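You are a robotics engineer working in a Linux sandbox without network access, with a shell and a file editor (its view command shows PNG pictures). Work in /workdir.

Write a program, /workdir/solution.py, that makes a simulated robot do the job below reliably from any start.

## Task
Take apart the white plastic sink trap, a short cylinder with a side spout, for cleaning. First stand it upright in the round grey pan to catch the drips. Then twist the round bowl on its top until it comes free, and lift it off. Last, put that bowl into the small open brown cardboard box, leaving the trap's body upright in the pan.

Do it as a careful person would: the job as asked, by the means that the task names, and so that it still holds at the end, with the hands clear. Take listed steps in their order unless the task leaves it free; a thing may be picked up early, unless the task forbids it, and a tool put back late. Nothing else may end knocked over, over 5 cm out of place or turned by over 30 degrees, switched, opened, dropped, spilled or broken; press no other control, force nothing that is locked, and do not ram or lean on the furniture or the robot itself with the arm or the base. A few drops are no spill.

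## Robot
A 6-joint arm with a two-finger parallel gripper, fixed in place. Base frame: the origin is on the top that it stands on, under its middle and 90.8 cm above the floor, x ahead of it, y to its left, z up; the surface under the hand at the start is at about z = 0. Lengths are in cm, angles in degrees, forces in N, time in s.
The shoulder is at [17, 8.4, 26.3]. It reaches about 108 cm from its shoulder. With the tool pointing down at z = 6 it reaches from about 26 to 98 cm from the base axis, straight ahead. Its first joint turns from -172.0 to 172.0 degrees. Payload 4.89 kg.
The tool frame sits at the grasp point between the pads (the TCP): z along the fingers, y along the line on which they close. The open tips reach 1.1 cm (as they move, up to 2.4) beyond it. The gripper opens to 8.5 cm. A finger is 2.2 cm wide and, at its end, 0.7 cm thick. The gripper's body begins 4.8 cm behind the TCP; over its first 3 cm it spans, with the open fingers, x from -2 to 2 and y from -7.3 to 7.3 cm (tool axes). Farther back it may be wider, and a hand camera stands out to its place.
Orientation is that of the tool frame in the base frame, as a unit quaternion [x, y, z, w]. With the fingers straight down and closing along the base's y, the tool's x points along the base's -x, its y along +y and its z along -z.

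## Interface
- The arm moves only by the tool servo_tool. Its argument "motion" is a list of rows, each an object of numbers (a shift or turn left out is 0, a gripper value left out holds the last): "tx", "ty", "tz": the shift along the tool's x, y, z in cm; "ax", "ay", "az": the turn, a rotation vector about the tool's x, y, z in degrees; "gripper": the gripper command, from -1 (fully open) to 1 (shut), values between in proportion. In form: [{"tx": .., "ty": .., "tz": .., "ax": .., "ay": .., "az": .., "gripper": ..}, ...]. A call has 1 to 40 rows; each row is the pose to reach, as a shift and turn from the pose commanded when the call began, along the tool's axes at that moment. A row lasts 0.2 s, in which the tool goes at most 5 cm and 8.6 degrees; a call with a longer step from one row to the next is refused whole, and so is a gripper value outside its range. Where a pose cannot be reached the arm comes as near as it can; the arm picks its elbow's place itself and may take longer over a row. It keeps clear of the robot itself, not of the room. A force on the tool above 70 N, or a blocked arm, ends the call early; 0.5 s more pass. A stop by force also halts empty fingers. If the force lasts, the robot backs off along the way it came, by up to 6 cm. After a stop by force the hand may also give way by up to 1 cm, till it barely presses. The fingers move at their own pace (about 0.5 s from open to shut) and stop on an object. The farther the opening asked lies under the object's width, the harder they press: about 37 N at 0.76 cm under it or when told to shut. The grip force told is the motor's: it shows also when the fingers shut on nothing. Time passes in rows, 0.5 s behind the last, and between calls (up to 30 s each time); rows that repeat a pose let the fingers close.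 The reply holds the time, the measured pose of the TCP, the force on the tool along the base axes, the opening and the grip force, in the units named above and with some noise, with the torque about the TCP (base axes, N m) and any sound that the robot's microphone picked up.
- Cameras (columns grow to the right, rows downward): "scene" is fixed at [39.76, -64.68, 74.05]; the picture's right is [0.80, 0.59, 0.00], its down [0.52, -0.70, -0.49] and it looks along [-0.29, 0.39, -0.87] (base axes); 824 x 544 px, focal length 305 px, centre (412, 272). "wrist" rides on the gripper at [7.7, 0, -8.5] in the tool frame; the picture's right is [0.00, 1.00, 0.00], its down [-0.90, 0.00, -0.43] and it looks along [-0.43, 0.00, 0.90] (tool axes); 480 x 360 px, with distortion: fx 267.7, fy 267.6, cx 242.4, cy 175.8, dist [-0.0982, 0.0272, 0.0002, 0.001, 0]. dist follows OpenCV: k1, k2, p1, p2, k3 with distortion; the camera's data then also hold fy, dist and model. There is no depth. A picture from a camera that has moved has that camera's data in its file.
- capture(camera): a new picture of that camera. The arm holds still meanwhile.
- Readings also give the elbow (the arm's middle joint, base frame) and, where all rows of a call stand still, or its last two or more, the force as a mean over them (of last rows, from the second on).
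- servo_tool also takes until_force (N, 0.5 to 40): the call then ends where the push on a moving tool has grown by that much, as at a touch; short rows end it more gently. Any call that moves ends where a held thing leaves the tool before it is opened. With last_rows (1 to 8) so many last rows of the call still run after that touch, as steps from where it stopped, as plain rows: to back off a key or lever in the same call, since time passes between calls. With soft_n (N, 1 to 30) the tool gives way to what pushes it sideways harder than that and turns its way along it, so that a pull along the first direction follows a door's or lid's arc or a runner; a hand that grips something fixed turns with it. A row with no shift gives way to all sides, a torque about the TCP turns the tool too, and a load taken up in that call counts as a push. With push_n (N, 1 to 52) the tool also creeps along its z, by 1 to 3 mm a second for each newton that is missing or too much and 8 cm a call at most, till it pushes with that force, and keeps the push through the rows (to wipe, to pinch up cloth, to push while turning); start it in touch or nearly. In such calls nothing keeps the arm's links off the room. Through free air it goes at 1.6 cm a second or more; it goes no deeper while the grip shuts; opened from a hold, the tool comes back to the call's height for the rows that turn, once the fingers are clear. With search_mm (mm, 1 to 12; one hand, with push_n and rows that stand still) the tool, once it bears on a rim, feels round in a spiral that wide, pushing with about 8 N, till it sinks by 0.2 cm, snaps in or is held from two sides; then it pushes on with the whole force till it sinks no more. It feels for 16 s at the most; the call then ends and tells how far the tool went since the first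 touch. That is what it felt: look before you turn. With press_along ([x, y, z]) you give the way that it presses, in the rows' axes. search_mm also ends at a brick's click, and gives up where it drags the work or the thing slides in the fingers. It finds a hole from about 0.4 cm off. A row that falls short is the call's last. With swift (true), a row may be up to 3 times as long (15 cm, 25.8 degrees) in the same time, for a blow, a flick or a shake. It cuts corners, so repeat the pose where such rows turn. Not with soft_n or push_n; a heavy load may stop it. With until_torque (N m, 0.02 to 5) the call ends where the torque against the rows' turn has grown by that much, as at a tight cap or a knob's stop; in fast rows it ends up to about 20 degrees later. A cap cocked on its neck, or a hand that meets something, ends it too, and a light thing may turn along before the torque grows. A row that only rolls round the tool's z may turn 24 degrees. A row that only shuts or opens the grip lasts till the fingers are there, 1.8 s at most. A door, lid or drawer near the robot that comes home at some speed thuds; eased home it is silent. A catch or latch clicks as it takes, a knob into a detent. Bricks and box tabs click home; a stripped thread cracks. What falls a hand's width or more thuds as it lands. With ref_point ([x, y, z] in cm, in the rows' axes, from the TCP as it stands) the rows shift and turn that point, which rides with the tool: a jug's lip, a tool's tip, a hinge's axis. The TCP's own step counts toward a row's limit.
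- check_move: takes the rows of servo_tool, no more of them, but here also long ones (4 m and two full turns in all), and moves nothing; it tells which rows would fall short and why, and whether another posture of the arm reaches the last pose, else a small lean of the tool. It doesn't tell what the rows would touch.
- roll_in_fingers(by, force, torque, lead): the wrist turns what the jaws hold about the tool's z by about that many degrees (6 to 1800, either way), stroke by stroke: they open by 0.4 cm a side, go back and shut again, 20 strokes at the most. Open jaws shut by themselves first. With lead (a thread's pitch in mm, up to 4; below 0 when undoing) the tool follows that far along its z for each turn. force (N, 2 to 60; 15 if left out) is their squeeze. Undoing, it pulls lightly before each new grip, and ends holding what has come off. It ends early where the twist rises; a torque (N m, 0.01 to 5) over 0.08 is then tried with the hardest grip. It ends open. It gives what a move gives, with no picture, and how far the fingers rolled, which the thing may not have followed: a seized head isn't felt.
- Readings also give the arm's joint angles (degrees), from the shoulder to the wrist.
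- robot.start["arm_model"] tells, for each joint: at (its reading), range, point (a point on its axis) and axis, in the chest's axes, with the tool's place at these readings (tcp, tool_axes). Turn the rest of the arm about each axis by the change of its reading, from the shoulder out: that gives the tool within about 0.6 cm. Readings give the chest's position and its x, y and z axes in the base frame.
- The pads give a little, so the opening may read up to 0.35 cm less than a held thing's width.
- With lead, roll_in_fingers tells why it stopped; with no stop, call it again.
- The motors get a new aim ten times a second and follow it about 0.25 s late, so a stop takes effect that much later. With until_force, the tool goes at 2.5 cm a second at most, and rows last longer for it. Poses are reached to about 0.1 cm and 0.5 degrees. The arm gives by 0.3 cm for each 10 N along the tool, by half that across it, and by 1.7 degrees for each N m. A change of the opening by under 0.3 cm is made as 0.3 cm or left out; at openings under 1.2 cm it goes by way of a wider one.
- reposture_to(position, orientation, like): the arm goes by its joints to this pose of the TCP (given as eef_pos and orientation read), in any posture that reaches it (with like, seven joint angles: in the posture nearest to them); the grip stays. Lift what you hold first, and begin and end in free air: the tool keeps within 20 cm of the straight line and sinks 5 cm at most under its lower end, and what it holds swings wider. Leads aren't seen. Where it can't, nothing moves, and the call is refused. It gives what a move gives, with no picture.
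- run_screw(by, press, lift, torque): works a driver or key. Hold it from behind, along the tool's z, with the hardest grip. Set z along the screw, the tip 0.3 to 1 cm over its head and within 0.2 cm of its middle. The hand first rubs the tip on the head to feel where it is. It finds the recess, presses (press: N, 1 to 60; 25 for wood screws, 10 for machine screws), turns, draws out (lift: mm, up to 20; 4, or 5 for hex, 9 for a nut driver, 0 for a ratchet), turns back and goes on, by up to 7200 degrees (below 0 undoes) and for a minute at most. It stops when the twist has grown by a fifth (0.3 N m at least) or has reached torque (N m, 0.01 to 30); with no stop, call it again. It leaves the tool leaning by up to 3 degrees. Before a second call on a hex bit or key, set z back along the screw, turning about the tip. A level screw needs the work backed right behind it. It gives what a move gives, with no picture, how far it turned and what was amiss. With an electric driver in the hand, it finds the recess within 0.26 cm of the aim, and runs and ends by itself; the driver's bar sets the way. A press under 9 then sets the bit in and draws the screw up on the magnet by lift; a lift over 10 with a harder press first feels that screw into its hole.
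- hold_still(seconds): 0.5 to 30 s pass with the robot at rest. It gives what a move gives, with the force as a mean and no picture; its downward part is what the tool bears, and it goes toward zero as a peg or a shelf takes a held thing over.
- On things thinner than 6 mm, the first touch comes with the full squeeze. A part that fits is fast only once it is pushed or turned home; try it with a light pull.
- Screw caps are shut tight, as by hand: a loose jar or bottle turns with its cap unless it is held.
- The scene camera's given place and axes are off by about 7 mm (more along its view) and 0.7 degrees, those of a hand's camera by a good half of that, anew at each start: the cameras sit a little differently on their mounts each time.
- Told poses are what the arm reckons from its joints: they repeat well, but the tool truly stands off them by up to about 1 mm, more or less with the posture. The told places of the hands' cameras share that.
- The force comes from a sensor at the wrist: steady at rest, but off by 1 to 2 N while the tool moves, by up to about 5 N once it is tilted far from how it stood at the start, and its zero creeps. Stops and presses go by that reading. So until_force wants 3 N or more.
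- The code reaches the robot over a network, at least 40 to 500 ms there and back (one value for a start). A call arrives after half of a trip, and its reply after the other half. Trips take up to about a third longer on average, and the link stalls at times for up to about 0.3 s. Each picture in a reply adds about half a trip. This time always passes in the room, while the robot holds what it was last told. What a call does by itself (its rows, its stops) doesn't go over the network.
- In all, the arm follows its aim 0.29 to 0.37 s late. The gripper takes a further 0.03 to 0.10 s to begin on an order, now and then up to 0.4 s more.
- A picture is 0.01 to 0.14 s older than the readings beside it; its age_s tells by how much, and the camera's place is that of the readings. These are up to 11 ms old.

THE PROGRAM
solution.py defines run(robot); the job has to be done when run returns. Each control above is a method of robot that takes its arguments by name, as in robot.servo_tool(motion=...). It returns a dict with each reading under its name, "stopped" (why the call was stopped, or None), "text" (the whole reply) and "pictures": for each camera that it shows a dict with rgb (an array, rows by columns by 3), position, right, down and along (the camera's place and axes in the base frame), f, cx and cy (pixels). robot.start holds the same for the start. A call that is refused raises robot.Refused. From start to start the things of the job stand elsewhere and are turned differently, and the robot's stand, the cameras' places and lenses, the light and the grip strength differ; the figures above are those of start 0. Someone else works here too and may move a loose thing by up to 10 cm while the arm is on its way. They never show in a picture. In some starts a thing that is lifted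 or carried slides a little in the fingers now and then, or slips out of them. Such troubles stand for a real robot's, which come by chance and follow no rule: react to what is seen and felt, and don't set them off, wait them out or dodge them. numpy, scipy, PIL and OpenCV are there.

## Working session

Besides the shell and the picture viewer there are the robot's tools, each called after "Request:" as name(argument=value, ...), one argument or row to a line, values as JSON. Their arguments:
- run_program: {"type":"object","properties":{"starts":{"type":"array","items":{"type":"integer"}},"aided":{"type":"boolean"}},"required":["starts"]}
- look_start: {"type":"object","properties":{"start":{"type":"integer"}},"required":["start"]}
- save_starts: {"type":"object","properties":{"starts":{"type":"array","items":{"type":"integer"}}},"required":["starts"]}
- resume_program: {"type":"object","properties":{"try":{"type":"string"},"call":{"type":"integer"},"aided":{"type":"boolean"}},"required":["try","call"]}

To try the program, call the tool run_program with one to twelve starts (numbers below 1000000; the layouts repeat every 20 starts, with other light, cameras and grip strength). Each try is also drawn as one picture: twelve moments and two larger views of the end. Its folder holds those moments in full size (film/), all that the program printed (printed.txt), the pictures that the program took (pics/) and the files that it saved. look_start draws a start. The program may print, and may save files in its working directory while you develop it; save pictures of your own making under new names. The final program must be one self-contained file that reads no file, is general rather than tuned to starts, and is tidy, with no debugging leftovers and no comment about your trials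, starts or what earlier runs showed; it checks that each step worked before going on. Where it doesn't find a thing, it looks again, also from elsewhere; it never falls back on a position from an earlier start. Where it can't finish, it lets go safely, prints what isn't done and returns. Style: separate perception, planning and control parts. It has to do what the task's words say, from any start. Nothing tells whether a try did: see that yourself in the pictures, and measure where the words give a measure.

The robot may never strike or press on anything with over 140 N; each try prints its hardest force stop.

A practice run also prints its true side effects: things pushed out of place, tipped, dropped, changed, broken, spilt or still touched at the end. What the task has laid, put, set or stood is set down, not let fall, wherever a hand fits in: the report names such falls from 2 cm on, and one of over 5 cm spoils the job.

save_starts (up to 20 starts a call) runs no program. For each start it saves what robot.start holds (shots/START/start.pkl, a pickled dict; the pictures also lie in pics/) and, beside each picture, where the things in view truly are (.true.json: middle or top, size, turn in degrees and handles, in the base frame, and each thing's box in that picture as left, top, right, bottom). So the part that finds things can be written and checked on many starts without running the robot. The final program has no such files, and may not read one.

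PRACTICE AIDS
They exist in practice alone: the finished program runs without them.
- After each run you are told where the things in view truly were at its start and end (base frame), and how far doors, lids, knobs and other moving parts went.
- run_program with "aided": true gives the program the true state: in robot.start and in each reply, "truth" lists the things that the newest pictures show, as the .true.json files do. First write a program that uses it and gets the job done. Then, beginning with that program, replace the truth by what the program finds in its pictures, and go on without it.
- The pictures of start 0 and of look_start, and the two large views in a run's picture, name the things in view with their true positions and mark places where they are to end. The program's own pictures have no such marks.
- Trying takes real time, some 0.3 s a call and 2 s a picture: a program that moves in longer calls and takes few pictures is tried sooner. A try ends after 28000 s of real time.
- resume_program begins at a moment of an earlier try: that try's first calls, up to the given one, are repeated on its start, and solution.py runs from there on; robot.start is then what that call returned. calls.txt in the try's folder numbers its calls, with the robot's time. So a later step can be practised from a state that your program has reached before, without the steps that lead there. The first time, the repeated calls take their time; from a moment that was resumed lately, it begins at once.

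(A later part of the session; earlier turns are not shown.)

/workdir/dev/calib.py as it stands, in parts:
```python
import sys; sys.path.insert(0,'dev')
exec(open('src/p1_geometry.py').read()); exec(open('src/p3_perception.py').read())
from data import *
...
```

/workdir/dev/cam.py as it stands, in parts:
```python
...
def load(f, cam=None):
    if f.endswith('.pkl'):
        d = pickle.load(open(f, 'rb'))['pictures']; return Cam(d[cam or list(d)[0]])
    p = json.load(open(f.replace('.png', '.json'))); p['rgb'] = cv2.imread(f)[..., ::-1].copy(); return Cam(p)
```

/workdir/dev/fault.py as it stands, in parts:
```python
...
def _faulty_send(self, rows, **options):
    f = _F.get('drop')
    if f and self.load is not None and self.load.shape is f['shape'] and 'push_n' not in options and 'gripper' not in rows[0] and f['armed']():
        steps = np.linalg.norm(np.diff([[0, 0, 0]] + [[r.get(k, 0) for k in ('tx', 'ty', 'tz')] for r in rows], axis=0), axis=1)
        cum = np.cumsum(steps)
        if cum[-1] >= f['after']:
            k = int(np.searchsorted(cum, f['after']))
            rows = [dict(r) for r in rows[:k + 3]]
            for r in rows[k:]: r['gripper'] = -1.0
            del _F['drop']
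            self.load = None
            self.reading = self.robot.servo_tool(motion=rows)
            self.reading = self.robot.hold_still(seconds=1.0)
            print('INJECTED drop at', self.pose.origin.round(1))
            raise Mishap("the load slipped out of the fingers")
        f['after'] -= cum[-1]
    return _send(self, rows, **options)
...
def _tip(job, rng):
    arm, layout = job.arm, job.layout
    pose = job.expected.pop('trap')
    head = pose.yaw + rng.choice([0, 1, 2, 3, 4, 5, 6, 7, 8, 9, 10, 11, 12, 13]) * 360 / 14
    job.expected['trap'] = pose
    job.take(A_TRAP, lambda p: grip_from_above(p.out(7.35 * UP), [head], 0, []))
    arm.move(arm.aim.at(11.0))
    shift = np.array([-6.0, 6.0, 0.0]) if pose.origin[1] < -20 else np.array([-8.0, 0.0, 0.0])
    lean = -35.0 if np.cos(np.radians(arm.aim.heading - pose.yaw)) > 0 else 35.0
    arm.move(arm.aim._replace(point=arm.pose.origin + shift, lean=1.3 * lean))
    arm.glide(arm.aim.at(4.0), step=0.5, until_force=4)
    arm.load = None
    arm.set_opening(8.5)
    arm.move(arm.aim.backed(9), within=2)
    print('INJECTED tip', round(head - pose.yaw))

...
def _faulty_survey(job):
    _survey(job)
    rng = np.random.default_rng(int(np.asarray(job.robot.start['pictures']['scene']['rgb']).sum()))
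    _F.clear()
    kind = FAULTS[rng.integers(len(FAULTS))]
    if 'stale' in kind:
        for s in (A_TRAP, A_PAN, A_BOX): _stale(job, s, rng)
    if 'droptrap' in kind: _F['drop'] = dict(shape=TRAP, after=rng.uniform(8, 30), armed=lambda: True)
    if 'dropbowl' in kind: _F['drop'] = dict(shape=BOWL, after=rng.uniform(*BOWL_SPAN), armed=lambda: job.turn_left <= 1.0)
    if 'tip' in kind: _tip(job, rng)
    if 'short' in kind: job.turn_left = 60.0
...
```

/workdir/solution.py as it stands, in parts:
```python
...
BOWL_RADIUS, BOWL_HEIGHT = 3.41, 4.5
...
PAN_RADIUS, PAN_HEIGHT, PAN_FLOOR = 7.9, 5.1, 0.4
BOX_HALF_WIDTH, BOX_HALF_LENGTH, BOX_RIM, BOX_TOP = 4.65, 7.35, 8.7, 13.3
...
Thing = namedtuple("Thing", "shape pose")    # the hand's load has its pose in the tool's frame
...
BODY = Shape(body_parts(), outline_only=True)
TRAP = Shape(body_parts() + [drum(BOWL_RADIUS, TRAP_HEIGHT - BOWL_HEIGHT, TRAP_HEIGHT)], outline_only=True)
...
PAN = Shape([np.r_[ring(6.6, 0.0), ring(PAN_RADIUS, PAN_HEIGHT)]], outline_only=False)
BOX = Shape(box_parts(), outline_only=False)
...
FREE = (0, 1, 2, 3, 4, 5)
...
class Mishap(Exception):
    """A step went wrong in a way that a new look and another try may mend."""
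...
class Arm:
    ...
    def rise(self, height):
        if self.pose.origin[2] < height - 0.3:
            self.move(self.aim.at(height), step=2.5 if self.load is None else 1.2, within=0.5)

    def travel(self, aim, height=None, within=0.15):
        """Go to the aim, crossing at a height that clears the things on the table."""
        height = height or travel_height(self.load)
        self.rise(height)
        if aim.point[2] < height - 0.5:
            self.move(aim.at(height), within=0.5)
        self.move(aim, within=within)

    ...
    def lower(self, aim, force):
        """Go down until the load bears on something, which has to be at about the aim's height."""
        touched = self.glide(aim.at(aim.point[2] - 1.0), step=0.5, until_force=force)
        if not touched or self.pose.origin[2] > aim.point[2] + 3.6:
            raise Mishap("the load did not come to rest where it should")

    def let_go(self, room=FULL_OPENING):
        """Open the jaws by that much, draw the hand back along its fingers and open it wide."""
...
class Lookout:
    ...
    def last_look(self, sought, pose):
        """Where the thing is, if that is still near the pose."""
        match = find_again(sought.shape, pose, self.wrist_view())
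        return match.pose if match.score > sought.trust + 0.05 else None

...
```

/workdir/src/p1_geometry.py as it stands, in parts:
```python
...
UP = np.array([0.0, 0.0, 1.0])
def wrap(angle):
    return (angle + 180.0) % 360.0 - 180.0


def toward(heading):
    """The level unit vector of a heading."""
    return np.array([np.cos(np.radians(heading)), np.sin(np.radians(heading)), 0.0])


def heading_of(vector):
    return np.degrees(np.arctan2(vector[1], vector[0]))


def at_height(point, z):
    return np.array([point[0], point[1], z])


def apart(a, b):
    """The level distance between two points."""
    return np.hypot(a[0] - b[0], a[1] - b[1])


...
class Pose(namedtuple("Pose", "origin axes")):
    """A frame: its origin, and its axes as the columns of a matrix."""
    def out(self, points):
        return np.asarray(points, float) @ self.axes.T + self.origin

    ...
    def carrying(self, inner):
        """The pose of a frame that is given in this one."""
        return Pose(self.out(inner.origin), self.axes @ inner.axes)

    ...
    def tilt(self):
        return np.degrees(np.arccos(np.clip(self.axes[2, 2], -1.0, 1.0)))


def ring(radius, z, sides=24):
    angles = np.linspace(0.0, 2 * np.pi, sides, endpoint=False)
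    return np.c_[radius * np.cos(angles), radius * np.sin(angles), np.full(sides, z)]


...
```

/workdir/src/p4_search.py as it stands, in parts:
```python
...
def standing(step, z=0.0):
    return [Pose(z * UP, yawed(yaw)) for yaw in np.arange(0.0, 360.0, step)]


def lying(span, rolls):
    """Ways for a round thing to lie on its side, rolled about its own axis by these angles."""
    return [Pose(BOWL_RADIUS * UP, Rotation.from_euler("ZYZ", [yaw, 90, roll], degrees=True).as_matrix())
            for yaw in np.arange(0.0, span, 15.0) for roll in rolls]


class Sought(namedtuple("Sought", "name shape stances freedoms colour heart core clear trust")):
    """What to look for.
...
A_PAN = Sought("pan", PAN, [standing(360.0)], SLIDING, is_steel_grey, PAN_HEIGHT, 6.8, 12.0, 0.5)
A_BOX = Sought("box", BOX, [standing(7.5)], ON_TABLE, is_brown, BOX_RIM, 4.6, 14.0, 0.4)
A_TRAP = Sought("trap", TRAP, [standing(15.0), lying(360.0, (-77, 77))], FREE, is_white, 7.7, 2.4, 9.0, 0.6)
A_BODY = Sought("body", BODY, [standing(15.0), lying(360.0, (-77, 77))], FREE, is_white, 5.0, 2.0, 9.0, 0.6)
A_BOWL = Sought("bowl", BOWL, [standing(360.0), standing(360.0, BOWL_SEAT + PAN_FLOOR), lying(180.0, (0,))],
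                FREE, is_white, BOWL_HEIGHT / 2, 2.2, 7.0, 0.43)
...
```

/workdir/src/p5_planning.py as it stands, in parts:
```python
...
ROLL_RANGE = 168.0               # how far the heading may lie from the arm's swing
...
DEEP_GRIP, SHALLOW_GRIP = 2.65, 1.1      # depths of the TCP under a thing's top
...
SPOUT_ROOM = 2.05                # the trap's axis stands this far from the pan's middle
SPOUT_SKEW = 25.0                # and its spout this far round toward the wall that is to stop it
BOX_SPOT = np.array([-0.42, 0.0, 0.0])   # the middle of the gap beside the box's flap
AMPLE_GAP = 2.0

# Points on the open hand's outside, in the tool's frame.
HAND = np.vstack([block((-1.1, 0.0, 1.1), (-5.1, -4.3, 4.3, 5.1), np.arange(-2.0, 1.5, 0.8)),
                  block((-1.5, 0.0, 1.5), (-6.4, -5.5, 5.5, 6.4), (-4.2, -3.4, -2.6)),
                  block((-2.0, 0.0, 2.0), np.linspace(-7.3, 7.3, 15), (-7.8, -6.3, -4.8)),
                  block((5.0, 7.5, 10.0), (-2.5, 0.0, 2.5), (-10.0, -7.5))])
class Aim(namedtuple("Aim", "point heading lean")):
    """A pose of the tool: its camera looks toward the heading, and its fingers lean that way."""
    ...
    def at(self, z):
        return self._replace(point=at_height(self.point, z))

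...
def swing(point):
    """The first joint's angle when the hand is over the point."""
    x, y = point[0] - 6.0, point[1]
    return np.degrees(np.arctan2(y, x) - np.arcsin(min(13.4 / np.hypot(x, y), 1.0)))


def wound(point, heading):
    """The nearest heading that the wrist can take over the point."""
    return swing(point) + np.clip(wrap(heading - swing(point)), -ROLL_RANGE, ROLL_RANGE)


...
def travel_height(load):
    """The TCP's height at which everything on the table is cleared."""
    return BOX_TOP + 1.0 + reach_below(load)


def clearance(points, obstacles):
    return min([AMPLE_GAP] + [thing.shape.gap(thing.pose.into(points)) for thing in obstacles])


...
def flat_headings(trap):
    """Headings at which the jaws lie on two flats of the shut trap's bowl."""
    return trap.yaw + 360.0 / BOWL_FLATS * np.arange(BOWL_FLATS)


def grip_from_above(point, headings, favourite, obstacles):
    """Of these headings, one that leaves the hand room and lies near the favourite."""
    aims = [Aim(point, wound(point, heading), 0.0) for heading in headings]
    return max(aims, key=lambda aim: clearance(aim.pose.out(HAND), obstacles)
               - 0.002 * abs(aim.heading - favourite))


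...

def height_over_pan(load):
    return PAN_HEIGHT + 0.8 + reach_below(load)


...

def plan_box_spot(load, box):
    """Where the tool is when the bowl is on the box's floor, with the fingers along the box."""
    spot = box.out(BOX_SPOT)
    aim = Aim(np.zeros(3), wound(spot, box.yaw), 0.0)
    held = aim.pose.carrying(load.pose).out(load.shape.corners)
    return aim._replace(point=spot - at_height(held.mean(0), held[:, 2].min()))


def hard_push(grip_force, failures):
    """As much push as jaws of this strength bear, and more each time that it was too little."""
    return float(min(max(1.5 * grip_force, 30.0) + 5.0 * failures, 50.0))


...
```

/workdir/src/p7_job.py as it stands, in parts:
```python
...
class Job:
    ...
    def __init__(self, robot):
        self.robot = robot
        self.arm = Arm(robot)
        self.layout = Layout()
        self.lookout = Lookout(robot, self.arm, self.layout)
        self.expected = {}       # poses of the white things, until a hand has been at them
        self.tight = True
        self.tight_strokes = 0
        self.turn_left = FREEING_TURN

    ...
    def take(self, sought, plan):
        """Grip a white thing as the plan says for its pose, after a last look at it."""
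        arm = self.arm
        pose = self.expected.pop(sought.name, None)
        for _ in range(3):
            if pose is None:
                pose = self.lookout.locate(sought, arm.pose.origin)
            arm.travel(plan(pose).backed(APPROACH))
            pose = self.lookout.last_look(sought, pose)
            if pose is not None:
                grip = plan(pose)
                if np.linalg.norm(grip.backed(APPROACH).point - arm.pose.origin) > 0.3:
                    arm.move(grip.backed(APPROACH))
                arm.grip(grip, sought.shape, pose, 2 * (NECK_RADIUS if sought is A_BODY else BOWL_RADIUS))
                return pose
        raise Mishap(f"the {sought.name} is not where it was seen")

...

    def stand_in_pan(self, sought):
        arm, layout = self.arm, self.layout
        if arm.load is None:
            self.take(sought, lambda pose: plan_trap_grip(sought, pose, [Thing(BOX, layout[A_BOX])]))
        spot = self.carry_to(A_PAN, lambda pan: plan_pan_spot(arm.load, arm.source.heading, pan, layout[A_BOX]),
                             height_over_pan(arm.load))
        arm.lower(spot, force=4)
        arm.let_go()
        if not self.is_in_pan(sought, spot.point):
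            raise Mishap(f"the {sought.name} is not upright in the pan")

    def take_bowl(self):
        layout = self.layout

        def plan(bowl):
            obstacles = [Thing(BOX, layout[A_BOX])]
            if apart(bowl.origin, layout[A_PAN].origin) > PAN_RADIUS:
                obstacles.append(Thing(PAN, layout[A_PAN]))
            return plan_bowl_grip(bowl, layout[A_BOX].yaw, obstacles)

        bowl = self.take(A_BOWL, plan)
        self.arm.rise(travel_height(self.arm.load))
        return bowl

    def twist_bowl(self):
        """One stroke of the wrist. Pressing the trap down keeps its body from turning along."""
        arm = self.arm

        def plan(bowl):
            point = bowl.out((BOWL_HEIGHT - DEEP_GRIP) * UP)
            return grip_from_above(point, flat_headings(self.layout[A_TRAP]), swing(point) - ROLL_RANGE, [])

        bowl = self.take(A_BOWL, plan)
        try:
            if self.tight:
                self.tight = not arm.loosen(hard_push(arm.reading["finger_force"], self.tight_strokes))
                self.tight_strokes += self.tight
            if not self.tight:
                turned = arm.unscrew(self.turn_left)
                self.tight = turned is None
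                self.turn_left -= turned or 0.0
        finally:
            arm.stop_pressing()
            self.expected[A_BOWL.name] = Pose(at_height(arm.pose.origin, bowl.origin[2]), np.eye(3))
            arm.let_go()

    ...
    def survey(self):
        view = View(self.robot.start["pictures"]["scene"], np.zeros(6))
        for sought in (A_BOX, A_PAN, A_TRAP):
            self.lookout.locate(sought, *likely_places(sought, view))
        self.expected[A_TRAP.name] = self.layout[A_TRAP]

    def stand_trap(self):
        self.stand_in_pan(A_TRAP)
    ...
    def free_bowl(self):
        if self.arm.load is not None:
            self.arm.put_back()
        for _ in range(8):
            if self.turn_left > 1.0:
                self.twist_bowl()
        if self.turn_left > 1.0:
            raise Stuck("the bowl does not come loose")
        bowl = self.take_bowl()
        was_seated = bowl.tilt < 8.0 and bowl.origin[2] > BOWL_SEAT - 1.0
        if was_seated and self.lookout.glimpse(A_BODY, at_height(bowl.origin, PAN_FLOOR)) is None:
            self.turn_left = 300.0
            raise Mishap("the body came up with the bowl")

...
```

View /tmp/m.png

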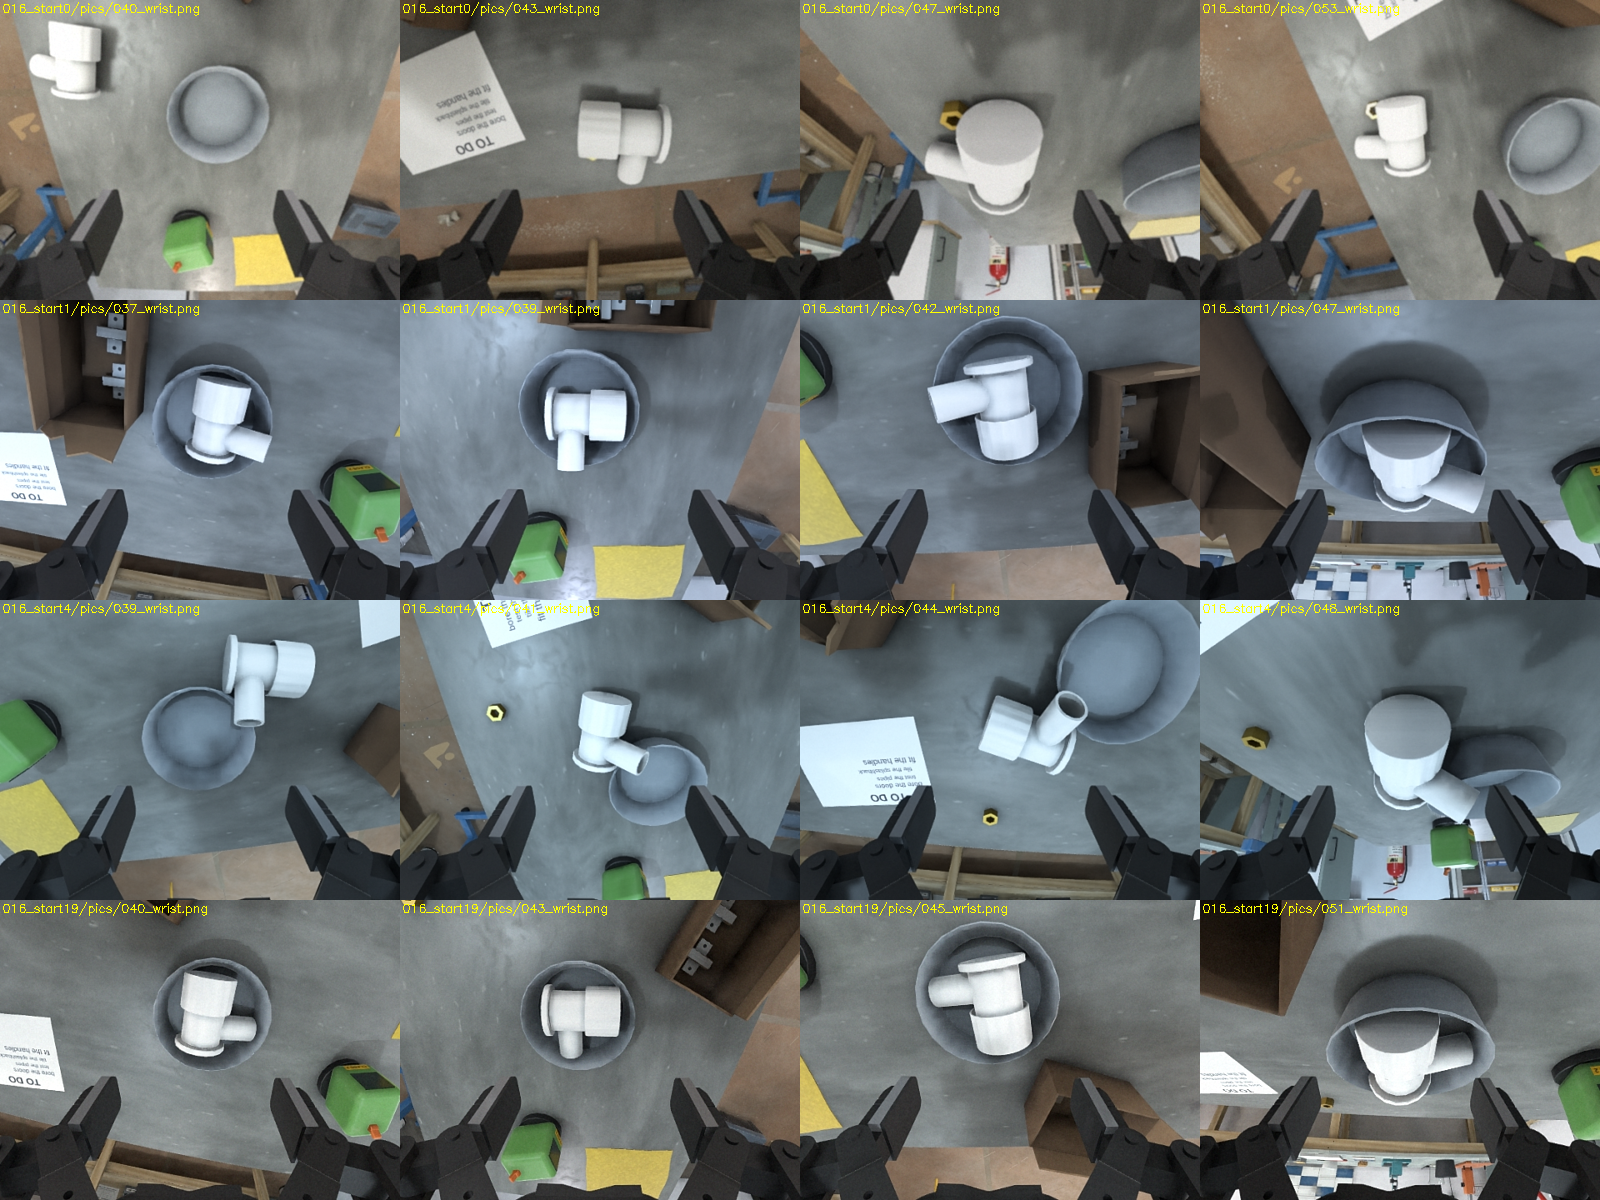

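```bash
cd /workdir && cp -r src dev/src_v1 && python - <<'EOF'
import re
p='src/p5_planning.py'; s=open(p).read()

a=s.index('def grip_from_above'); b=s.index('def height_over_pan')
s=s[:a]+'''def roomiest(aims, favourite, obstacles):
    """Of these grips, one that leaves the hand room and whose heading is near the favourite."""
    aims = [aim._replace(heading=wound(aim.point, aim.heading)) for aim in aims]
    return max(aims, key=lambda aim: clearance(aim.pose.out(HAND), obstacles)
               - 0.002 * abs(aim.heading - favourite))


def grip_on_end(point, pose, headings, favourite, obstacles):
    """A grip along a round thing's axis; on an upright one, with one of these headings."""
    if pose.tilt < UPRIGHT:
        return roomiest([Aim(point, heading, 0.0) for heading in headings], favourite, obstacles)
    return roomiest([Aim(point, pose.bearing, -pose.tilt), Aim(point, pose.bearing + 180.0, pose.tilt)],
                    swing(point), obstacles)


def grip_on_side(point, pose, obstacles):
    """A grip from straight above, across a lying round thing."""
    return roomiest([Aim(point + 0.4 * UP, pose.bearing + turn, 0.0) for turn in (0.0, 180.0)],
                    swing(point), obstacles)


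def plan_station(trap, pan):
    """Where and which way a fallen trap is laid for raising: where it first stood, foot to the pan.

    It lies across the arm's reach, so that the hand leans sideways and the wrist stays high.
    """
    ways = swing(trap.origin) + np.array([-90.0, 90.0])
    return Aim(at_height(trap.origin, 0.0), min(ways, key=lambda way: toward(way) @ pan.origin), 0.0)


def plan_trap_grip(sought, pose, station, obstacles):
    """A grip on the top of the trap or of its body; on one laid at the station, a grip to raise it."""
    top = np.max(sought.shape.corners[:, 2])
    if pose.tilt < FALLEN:
        point = pose.out((top - (DEEP_GRIP if sought is A_TRAP else 0.8)) * UP)
        return grip_on_end(point, pose, flat_headings(pose), wound(point, pose.yaw), obstacles)
    point = pose.out((top - (DEEP_GRIP if sought is A_TRAP else 0.7)) * UP)
    if (abs(pose.tilt - 90.0) < UPRIGHT and apart(point, station.point) < 7.0
            and abs(wrap(pose.bearing - station.heading)) < 30.0):
        return Aim(point, wound(point, pose.bearing), -RAISING_LEAN)
    return grip_on_side(point, pose, obstacles)


def plan_bowl_grip(bowl, favourite, obstacles):
    """A grip across the bowl that is shallow enough to enter the box."""
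    middle = bowl.out(BOWL_HEIGHT / 2 * UP)
    bowl = Pose(middle, bowl.axes if bowl.tilt < 90.0 else bowl.axes * [1.0, -1.0, -1.0])
    if bowl.tilt > FALLEN:
        return grip_on_side(middle, bowl, obstacles)
    end = bowl.out((BOWL_HEIGHT / 2 - SHALLOW_GRIP) * UP)
    return grip_on_end(end, bowl, np.arange(0.0, 360.0, 10.0), wound(end, favourite), obstacles)


def slant(load):
    """The tool's lean at which its load is upright."""
    return np.degrees(np.arctan2(-load.pose.axes[0, 2], -load.pose.axes[2, 2]))


def resting(load, spot, heading, lean):
    """Where the tool is when its load rests on that spot."""
    aim = Aim(np.zeros(3), wound(spot, heading), lean)
    held = aim.pose.carrying(load.pose).out(load.shape.corners)
    return aim._replace(point=spot - at_height(held.mean(0), held[:, 2].min()))


def plan_station_spot(load, station):
    """Stand a slanted load at the station if the hand can lean that far, else lay it there."""
    lean = slant(load)
    if abs(lean) < RAISING_LEAN + UPRIGHT:
        return resting(load, station.point, station.heading + 180.0 * (lean > 0), lean)
    return resting(load, station.point, station.heading + 180.0 * (lean < 0), lean - 90.0 * np.sign(lean))


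def plan_pan_spot(load, heading, pan, box):
    """Where the tool is when its load stands in the pan, with room to twist it beside the box."""
    options = []
    for turn in np.arange(-ROLL_RANGE, ROLL_RANGE + 1.0, 6.0):
        aim = Aim(np.zeros(3), swing(pan.origin) + turn, slant(load))
        held = aim.pose.carrying(load.pose)
        foot = at_height(pan.origin, PAN_FLOOR) - SPOUT_ROOM * toward(held.yaw - SPOUT_SKEW)
        aim = aim._replace(point=foot - held.origin)
        swept = np.r_[aim.pose.out(HAND), foot + ring(7.5, 12.0, 48)]
        options.append((clearance(swept, [Thing(BOX, box)]) - 0.002 * abs(aim.heading - heading), aim))
    return max(options, key=lambda option: option[0])[1]


'''+s[b:]
a=s.index('def plan_box_spot'); b=s.index('def hard_push')
s=s[:a]+'''def plan_box_spot(load, box):
    """Where the tool is when the bowl is on the box's floor, with the fingers along the box."""
    return resting(load, box.out(BOX_SPOT), box.yaw, 0.0)


'''+s[b:]
s=s.replace('''AMPLE_GAP = 2.0
''','''AMPLE_GAP = 2.0
UPRIGHT, FALLEN = 8.0, 40.0      # tilts up to which a thing stands, and from which it lies
RAISING_LEAN = 45.0
TURNING_HEIGHT = BOX_TOP + 11.0  # here the trap clears the box whichever way it is turned
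''')
open(p,'w').write(s)

p='src/p1_geometry.py'; s=open(p).read()
s=s.replace('''        return np.degrees(np.arccos(np.clip(self.axes[2, 2], -1.0, 1.0)))
''','''        return np.degrees(np.arccos(np.clip(self.axes[2, 2], -1.0, 1.0)))

    @property
    def bearing(self):
        """The heading toward which the frame is tilted."""
        return heading_of(self.axes[:, 2])
''')
open(p,'w').write(s)

p='src/p4_search.py'; s=open(p).read()
s=s.replace('''A_TRAP = Sought("trap", TRAP, [standing(15.0), lying(360.0, (-77, 77))], FREE, is_white, 7.7, 2.4, 9.0, 0.6)
A_BODY = Sought("body", BODY, [standing(15.0), lying(360.0, (-77, 77))], FREE, is_white, 5.0, 2.0, 9.0, 0.6)
''','''SPOUTED = [standing(15.0), lying(360.0, (-125, -77, 77, 125))]
A_TRAP = Sought("trap", TRAP, SPOUTED, FREE, is_white, 7.7, 2.4, 9.0, 0.6)
A_BODY = Sought("body", BODY, SPOUTED, FREE, is_white, 5.0, 2.0, 9.0, 0.6)
''')
open(p,'w').write(s)

p='src/p7_job.py'; s=open(p).read()
s=s.replace('''        self.tight = True
        self.tight_strokes''','''        self.station = None      # where a fallen trap is raised
        self.tight = True
        self.tight_strokes''')
s=s.replace('''            pose = self.lookout.last_look(sought, pose)
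            if pose is not None:''','''            if pose.tilt < UPRIGHT:
                pose = self.lookout.last_look(sought, pose)
            if pose is not None:''')
s=s.replace('''    def stand_in_pan(self, sought):
        arm, layout = self.arm, self.layout
        if arm.load is None:
            self.take(sought, lambda pose: plan_trap_grip(sought, pose, [Thing(BOX, layout[A_BOX])]))
        spot =''','''    def obstacles(self, pose):
        """What the hand has to keep off when it grips a thing with this pose."""
        box, pan = Thing(BOX, self.layout[A_BOX]), Thing(PAN, self.layout[A_PAN])
        return [box, pan] if apart(pose.origin, pan.pose.origin) > PAN_RADIUS else [box]

    def hold_upright(self, sought):
        """Take the trap or its body by the top. A fallen one is first laid out and raised."""
        arm = self.arm
        for _ in range(4):
            if arm.load is None:
                self.take(sought, lambda pose: plan_trap_grip(sought, pose, self.station, self.obstacles(pose)))
            if abs(slant(arm.load)) < UPRIGHT:
                return
            spot = plan_station_spot(arm.load, self.station)
            arm.travel(spot.at(spot.point[2] + 3.0), TURNING_HEIGHT)
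            arm.lower(spot, force=4)
            arm.let_go()
        raise Mishap(f"the {sought.name} does not stay upright")

    def stand_in_pan(self, sought):
        arm, layout = self.arm, self.layout
        self.hold_upright(sought)
        spot =''')
a=s.index('    def take_bowl'); b=s.index('    def twist_bowl')
s=s[:a]+'''    def take_bowl(self):
        bowl = self.take(A_BOWL, lambda pose: plan_bowl_grip(pose, self.layout[A_BOX].yaw, self.obstacles(pose)))
        self.arm.rise(travel_height(self.arm.load))
        return bowl

'''+s[b:]
s=s.replace('''            return grip_from_above(point, flat_headings(self.layout[A_TRAP]), swing(point) - ROLL_RANGE, [])
''','''            grips = [Aim(point, heading, 0.0) for heading in flat_headings(self.layout[A_TRAP])]
            return roomiest(grips, swing(point) - ROLL_RANGE, [])
''')
s=s.replace('''        self.expected[A_TRAP.name] = self.layout[A_TRAP]
''','''        self.expected[A_TRAP.name] = self.layout[A_TRAP]
        self.station = plan_station(self.layout[A_TRAP], self.layout[A_PAN])
''')
s=s.replace("bowl.tilt < 8.0","bowl.tilt < UPRIGHT")
open(p,'w').write(s)

p='dev/fault.py'; s=open(p).read()
s=s.replace("grip_from_above(p.out(7.35 * UP), [head], 0, [])","roomiest([Aim(p.out(7.35 * UP), head, 0.0)], 0, [])")
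s=s.replace("after=rng.uniform(8, 30)","after=rng.uniform(4, 22)").replace("rows[:k + 3]]","rows[:k + 2]]")
open(p,'w').write(s)
EOF
echo "FAULTS=['droptrap']" > /tmp/k.py; dev/build.sh dev/trace.py dev/fault.py /tmp/k.py; python -m pyflakes solution.py 2>&1 | head
```

```text
1300 solution.py
python3.13: No module named pyflakes
```

Request:
run_program(
  starts=[0,1,4,19],
  aided=true,
)

```text
start 0: the program ran to its end; ended at 627 s after 308 calls; force stops 0; side effects: none; picture: runs/017_start0/film.png
truly, at the start (base frame, cm): bottle trap middle [57.9, -57.9, 3.5], turned -45.0 degrees; drip pan middle [69.3, -41.0, 2.5], turned -45.0 degrees; trap bowl middle [56.6, -56.6, 7.8], turned -45.0 degrees; small open carton middle [53.3, -22.6, 6.6], turned -84.0 degrees; hinge plate middle [49.6, -22.6, 0.9], turned -85.0 degrees; snag list middle [33.2, -29.0, 0.0], its own corners [[46.1, -28.9, 0.0], [28.9, -16.8, 0.1], [20.3, -29.1, 0.0], [37.5, -41.2, 0.0]], 100% lying open
truly, at the end (base frame, cm): bottle trap middle [72.7, -39.2, 3.9], turned -36.0 degrees; drip pan middle [71.8, -39.9, 2.5], turned -42.0 degrees; trap bowl middle [52.6, -22.1, 3.6], turned 137.0 degrees; small open carton middle [53.3, -22.6, 6.6], turned -84.0 degrees; hinged side panel middle [26.9, 1.4, 1.9], turned 132.0 degrees
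truly, parts that move: hinge adjusting screw turns from 0 (shut) to 360 (open) degrees: -0 at the start, -0 to -0 on the way, -0 at the end; line laser switch turns from 0 (shut) to 50 (open) degrees: -0 at the start, -0 to -0 on the way, -0 at the end
INJECTED drop at [ 60.6 -50.8  14.8]
Mishap: the load slipped out of the fingers.
Mishap: the bowl is not clearly in the box.
Mishap: the fingers did not close on the thing.
Mishap: the fingers did not close on the thing.
Mishap: the bowl is not where it was seen.
Mishap: a place is out of the arm's reach.
Mishap: a place is out of the arm's reach.
Stopped: too many mishaps. Not done: put the bowl in the box; make sure that the body is upright in the pan.

start 1: the program ran to its end; ended at 317 s after 143 calls; force stops 0; side effects: none; picture: runs/017_start1/film.png
truly, at the start (base frame, cm): bottle trap middle [58.0, -57.9, 3.5], turned -45.0 degrees; drip pan middle [69.3, -41.0, 2.5], turned -45.0 degrees; trap bowl middle [56.6, -56.5, 7.8], turned -45.0 degrees; small open carton middle [63.1, -26.5, 6.6], turned 139.0 degrees; hinge plate middle [65.8, -24.0, 0.9], turned 138.0 degrees
truly, at the end (base frame, cm): bottle trap middle [71.1, -40.9, 3.9], turned -72.0 degrees; drip pan middle [69.5, -40.9, 2.5], turned -44.0 degrees; trap bowl middle [64.0, -26.2, 3.6], turned 72.0 degrees; small open carton middle [63.1, -26.5, 6.6], turned 139.0 degrees; hinge plate middle [62.3, -29.2, 0.9], turned 139.0 degrees; hinge plate middle [65.8, -24.0, 0.9], turned 138.0 degrees; line laser switch middle [83.9, -65.7, 10.8], turned to -0.0 degrees (shut 0.0, open 50.0); line laser middle [84.9, -63.6, 5.0], turned 155.0 degrees; brass nut middle [43.2, -48.8, 0.7], turned -45.0 degrees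; snag list middle [33.2, -29.0, 0.0], its own corners [[46.1, -28.8, 0.0], [28.9, -16.8, 0.1], [20.3, -29.1, 0.0], [37.5, -41.1, 0.0]], 100% lying open
truly, parts that move: line laser switch turns from 0 (shut) to 50 (open) degrees: -0 at the start, -0 to -0 on the way, -0 at the end
INJECTED drop at [ 66.4 -44.2  14.8]
Mishap: the load slipped out of the fingers.
Done: the bowl is in the box, and the body stands upright in the pan.

start 4: the program ran to its end; ended at 235 s after 104 calls; force stops 0; side effects: none; picture: runs/017_start4/film.png
truly, at the start (base frame, cm): bottle trap middle [58.0, -57.9, 3.5], turned -45.0 degrees; drip pan middle [69.3, -41.0, 2.5], turned -45.0 degrees; trap bowl middle [56.6, -56.5, 7.8], turned -45.0 degrees; small open carton middle [52.9, -12.6, 6.6], turned -168.0 degrees; hinge plate middle [52.5, -8.9, 0.9], turned -169.0 degrees; hinge plate middle [54.6, -14.9, 0.9], turned -167.0 degrees
truly, at the end (base frame, cm): bottle trap middle [71.2, -40.9, 3.9], turned -61.0 degrees; drip pan middle [69.6, -41.1, 2.5], turned -43.0 degrees; trap bowl middle [53.2, -11.8, 3.6], turned 116.0 degrees; small open carton middle [52.9, -12.6, 6.6], turned -168.0 degrees; line laser switch middle [83.9, -65.7, 10.8], turned to -0.0 degrees (shut 0.0, open 50.0); line laser middle [84.9, -63.6, 5.0], turned 155.0 degrees; brass nut middle [43.2, -48.8, 0.7], turned -45.0 degrees; snag list middle [33.2, -29.0, 0.0], its own corners [[46.1, -28.8, 0.0], [28.9, -16.8, 0.1], [20.3, -29.1, 0.0], [37.5, -41.1, 0.0]], 100% lying open
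truly, parts that move: hinge adjusting screw turns from 0 (shut) to 360 (open) degrees: -0 at the start, -0 to -0 on the way, -0 at the end; line laser switch turns from 0 (shut) to 50 (open) degrees: -0 at the start, -0 to -0 on the way, -0 at the end
INJECTED drop at [ 62.6 -48.   14.7]
Mishap: the load slipped out of the fingers.
Done: the bowl is in the box, and the body stands upright in the pan.

start 19: the program ran to its end; ended at 258 s after 101 calls; force stops 0; side effects: none; picture: runs/017_start19/film.png
truly, at the start (base frame, cm): bottle trap middle [82.0, 0.0, 3.5], turned 0.0 degrees; drip pan middle [78.0, 20.0, 2.5], turned 0.0 degrees; trap bowl middle [80.0, 0.0, 7.8], turned 0.0 degrees; small open carton middle [64.0, 37.8, 6.6], turned 71.0 degrees; snag list middle [44.0, 3.0, 0.0], its own corners [[53.0, 12.2, 0.0], [32.4, 8.6, 0.1], [35.0, -6.2, 0.0], [55.6, -2.6, 0.0]], 100% lying open; brass nut middle [65.0, -4.0, 0.7], turned 0.0 degrees
truly, at the end (base frame, cm): bottle trap middle [77.3, 21.5, 3.9], turned 37.0 degrees; drip pan middle [78.0, 20.0, 2.5], turned 0.0 degrees; trap bowl middle [64.6, 37.1, 3.6], turned -151.0 degrees; small open carton middle [64.0, 37.8, 6.6], turned 71.0 degrees; line laser switch middle [105.8, 12.8, 10.8], turned to -0.0 degrees (shut 0.0, open 50.0); line laser middle [105.0, 15.0, 5.0], turned -160.0 degrees; brass nut middle [65.0, -4.0, 0.7], turned 0.0 degrees; snag list middle [44.0, 3.0, 0.0], its own corners [[53.0, 12.2, 0.0], [32.4, 8.6, 0.1], [35.0, -6.2, 0.0], [55.6, -2.6, 0.0]], 100% lying open
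truly, parts that move: line laser switch turns from 0 (shut) to 50 (open) degrees: -0 at the start, -0 to -0 on the way, -0 at the end; top narrow island unit drawer slides from 0 (shut) to 475 (open) mm: 0 at the start, 0 to 0 on the way, 0 at the end
INJECTED drop at [77.  17.4 14.9]
Mishap: the load slipped out of the fingers.
Done: the bowl is in the box, and the body stands upright in the pan.
```

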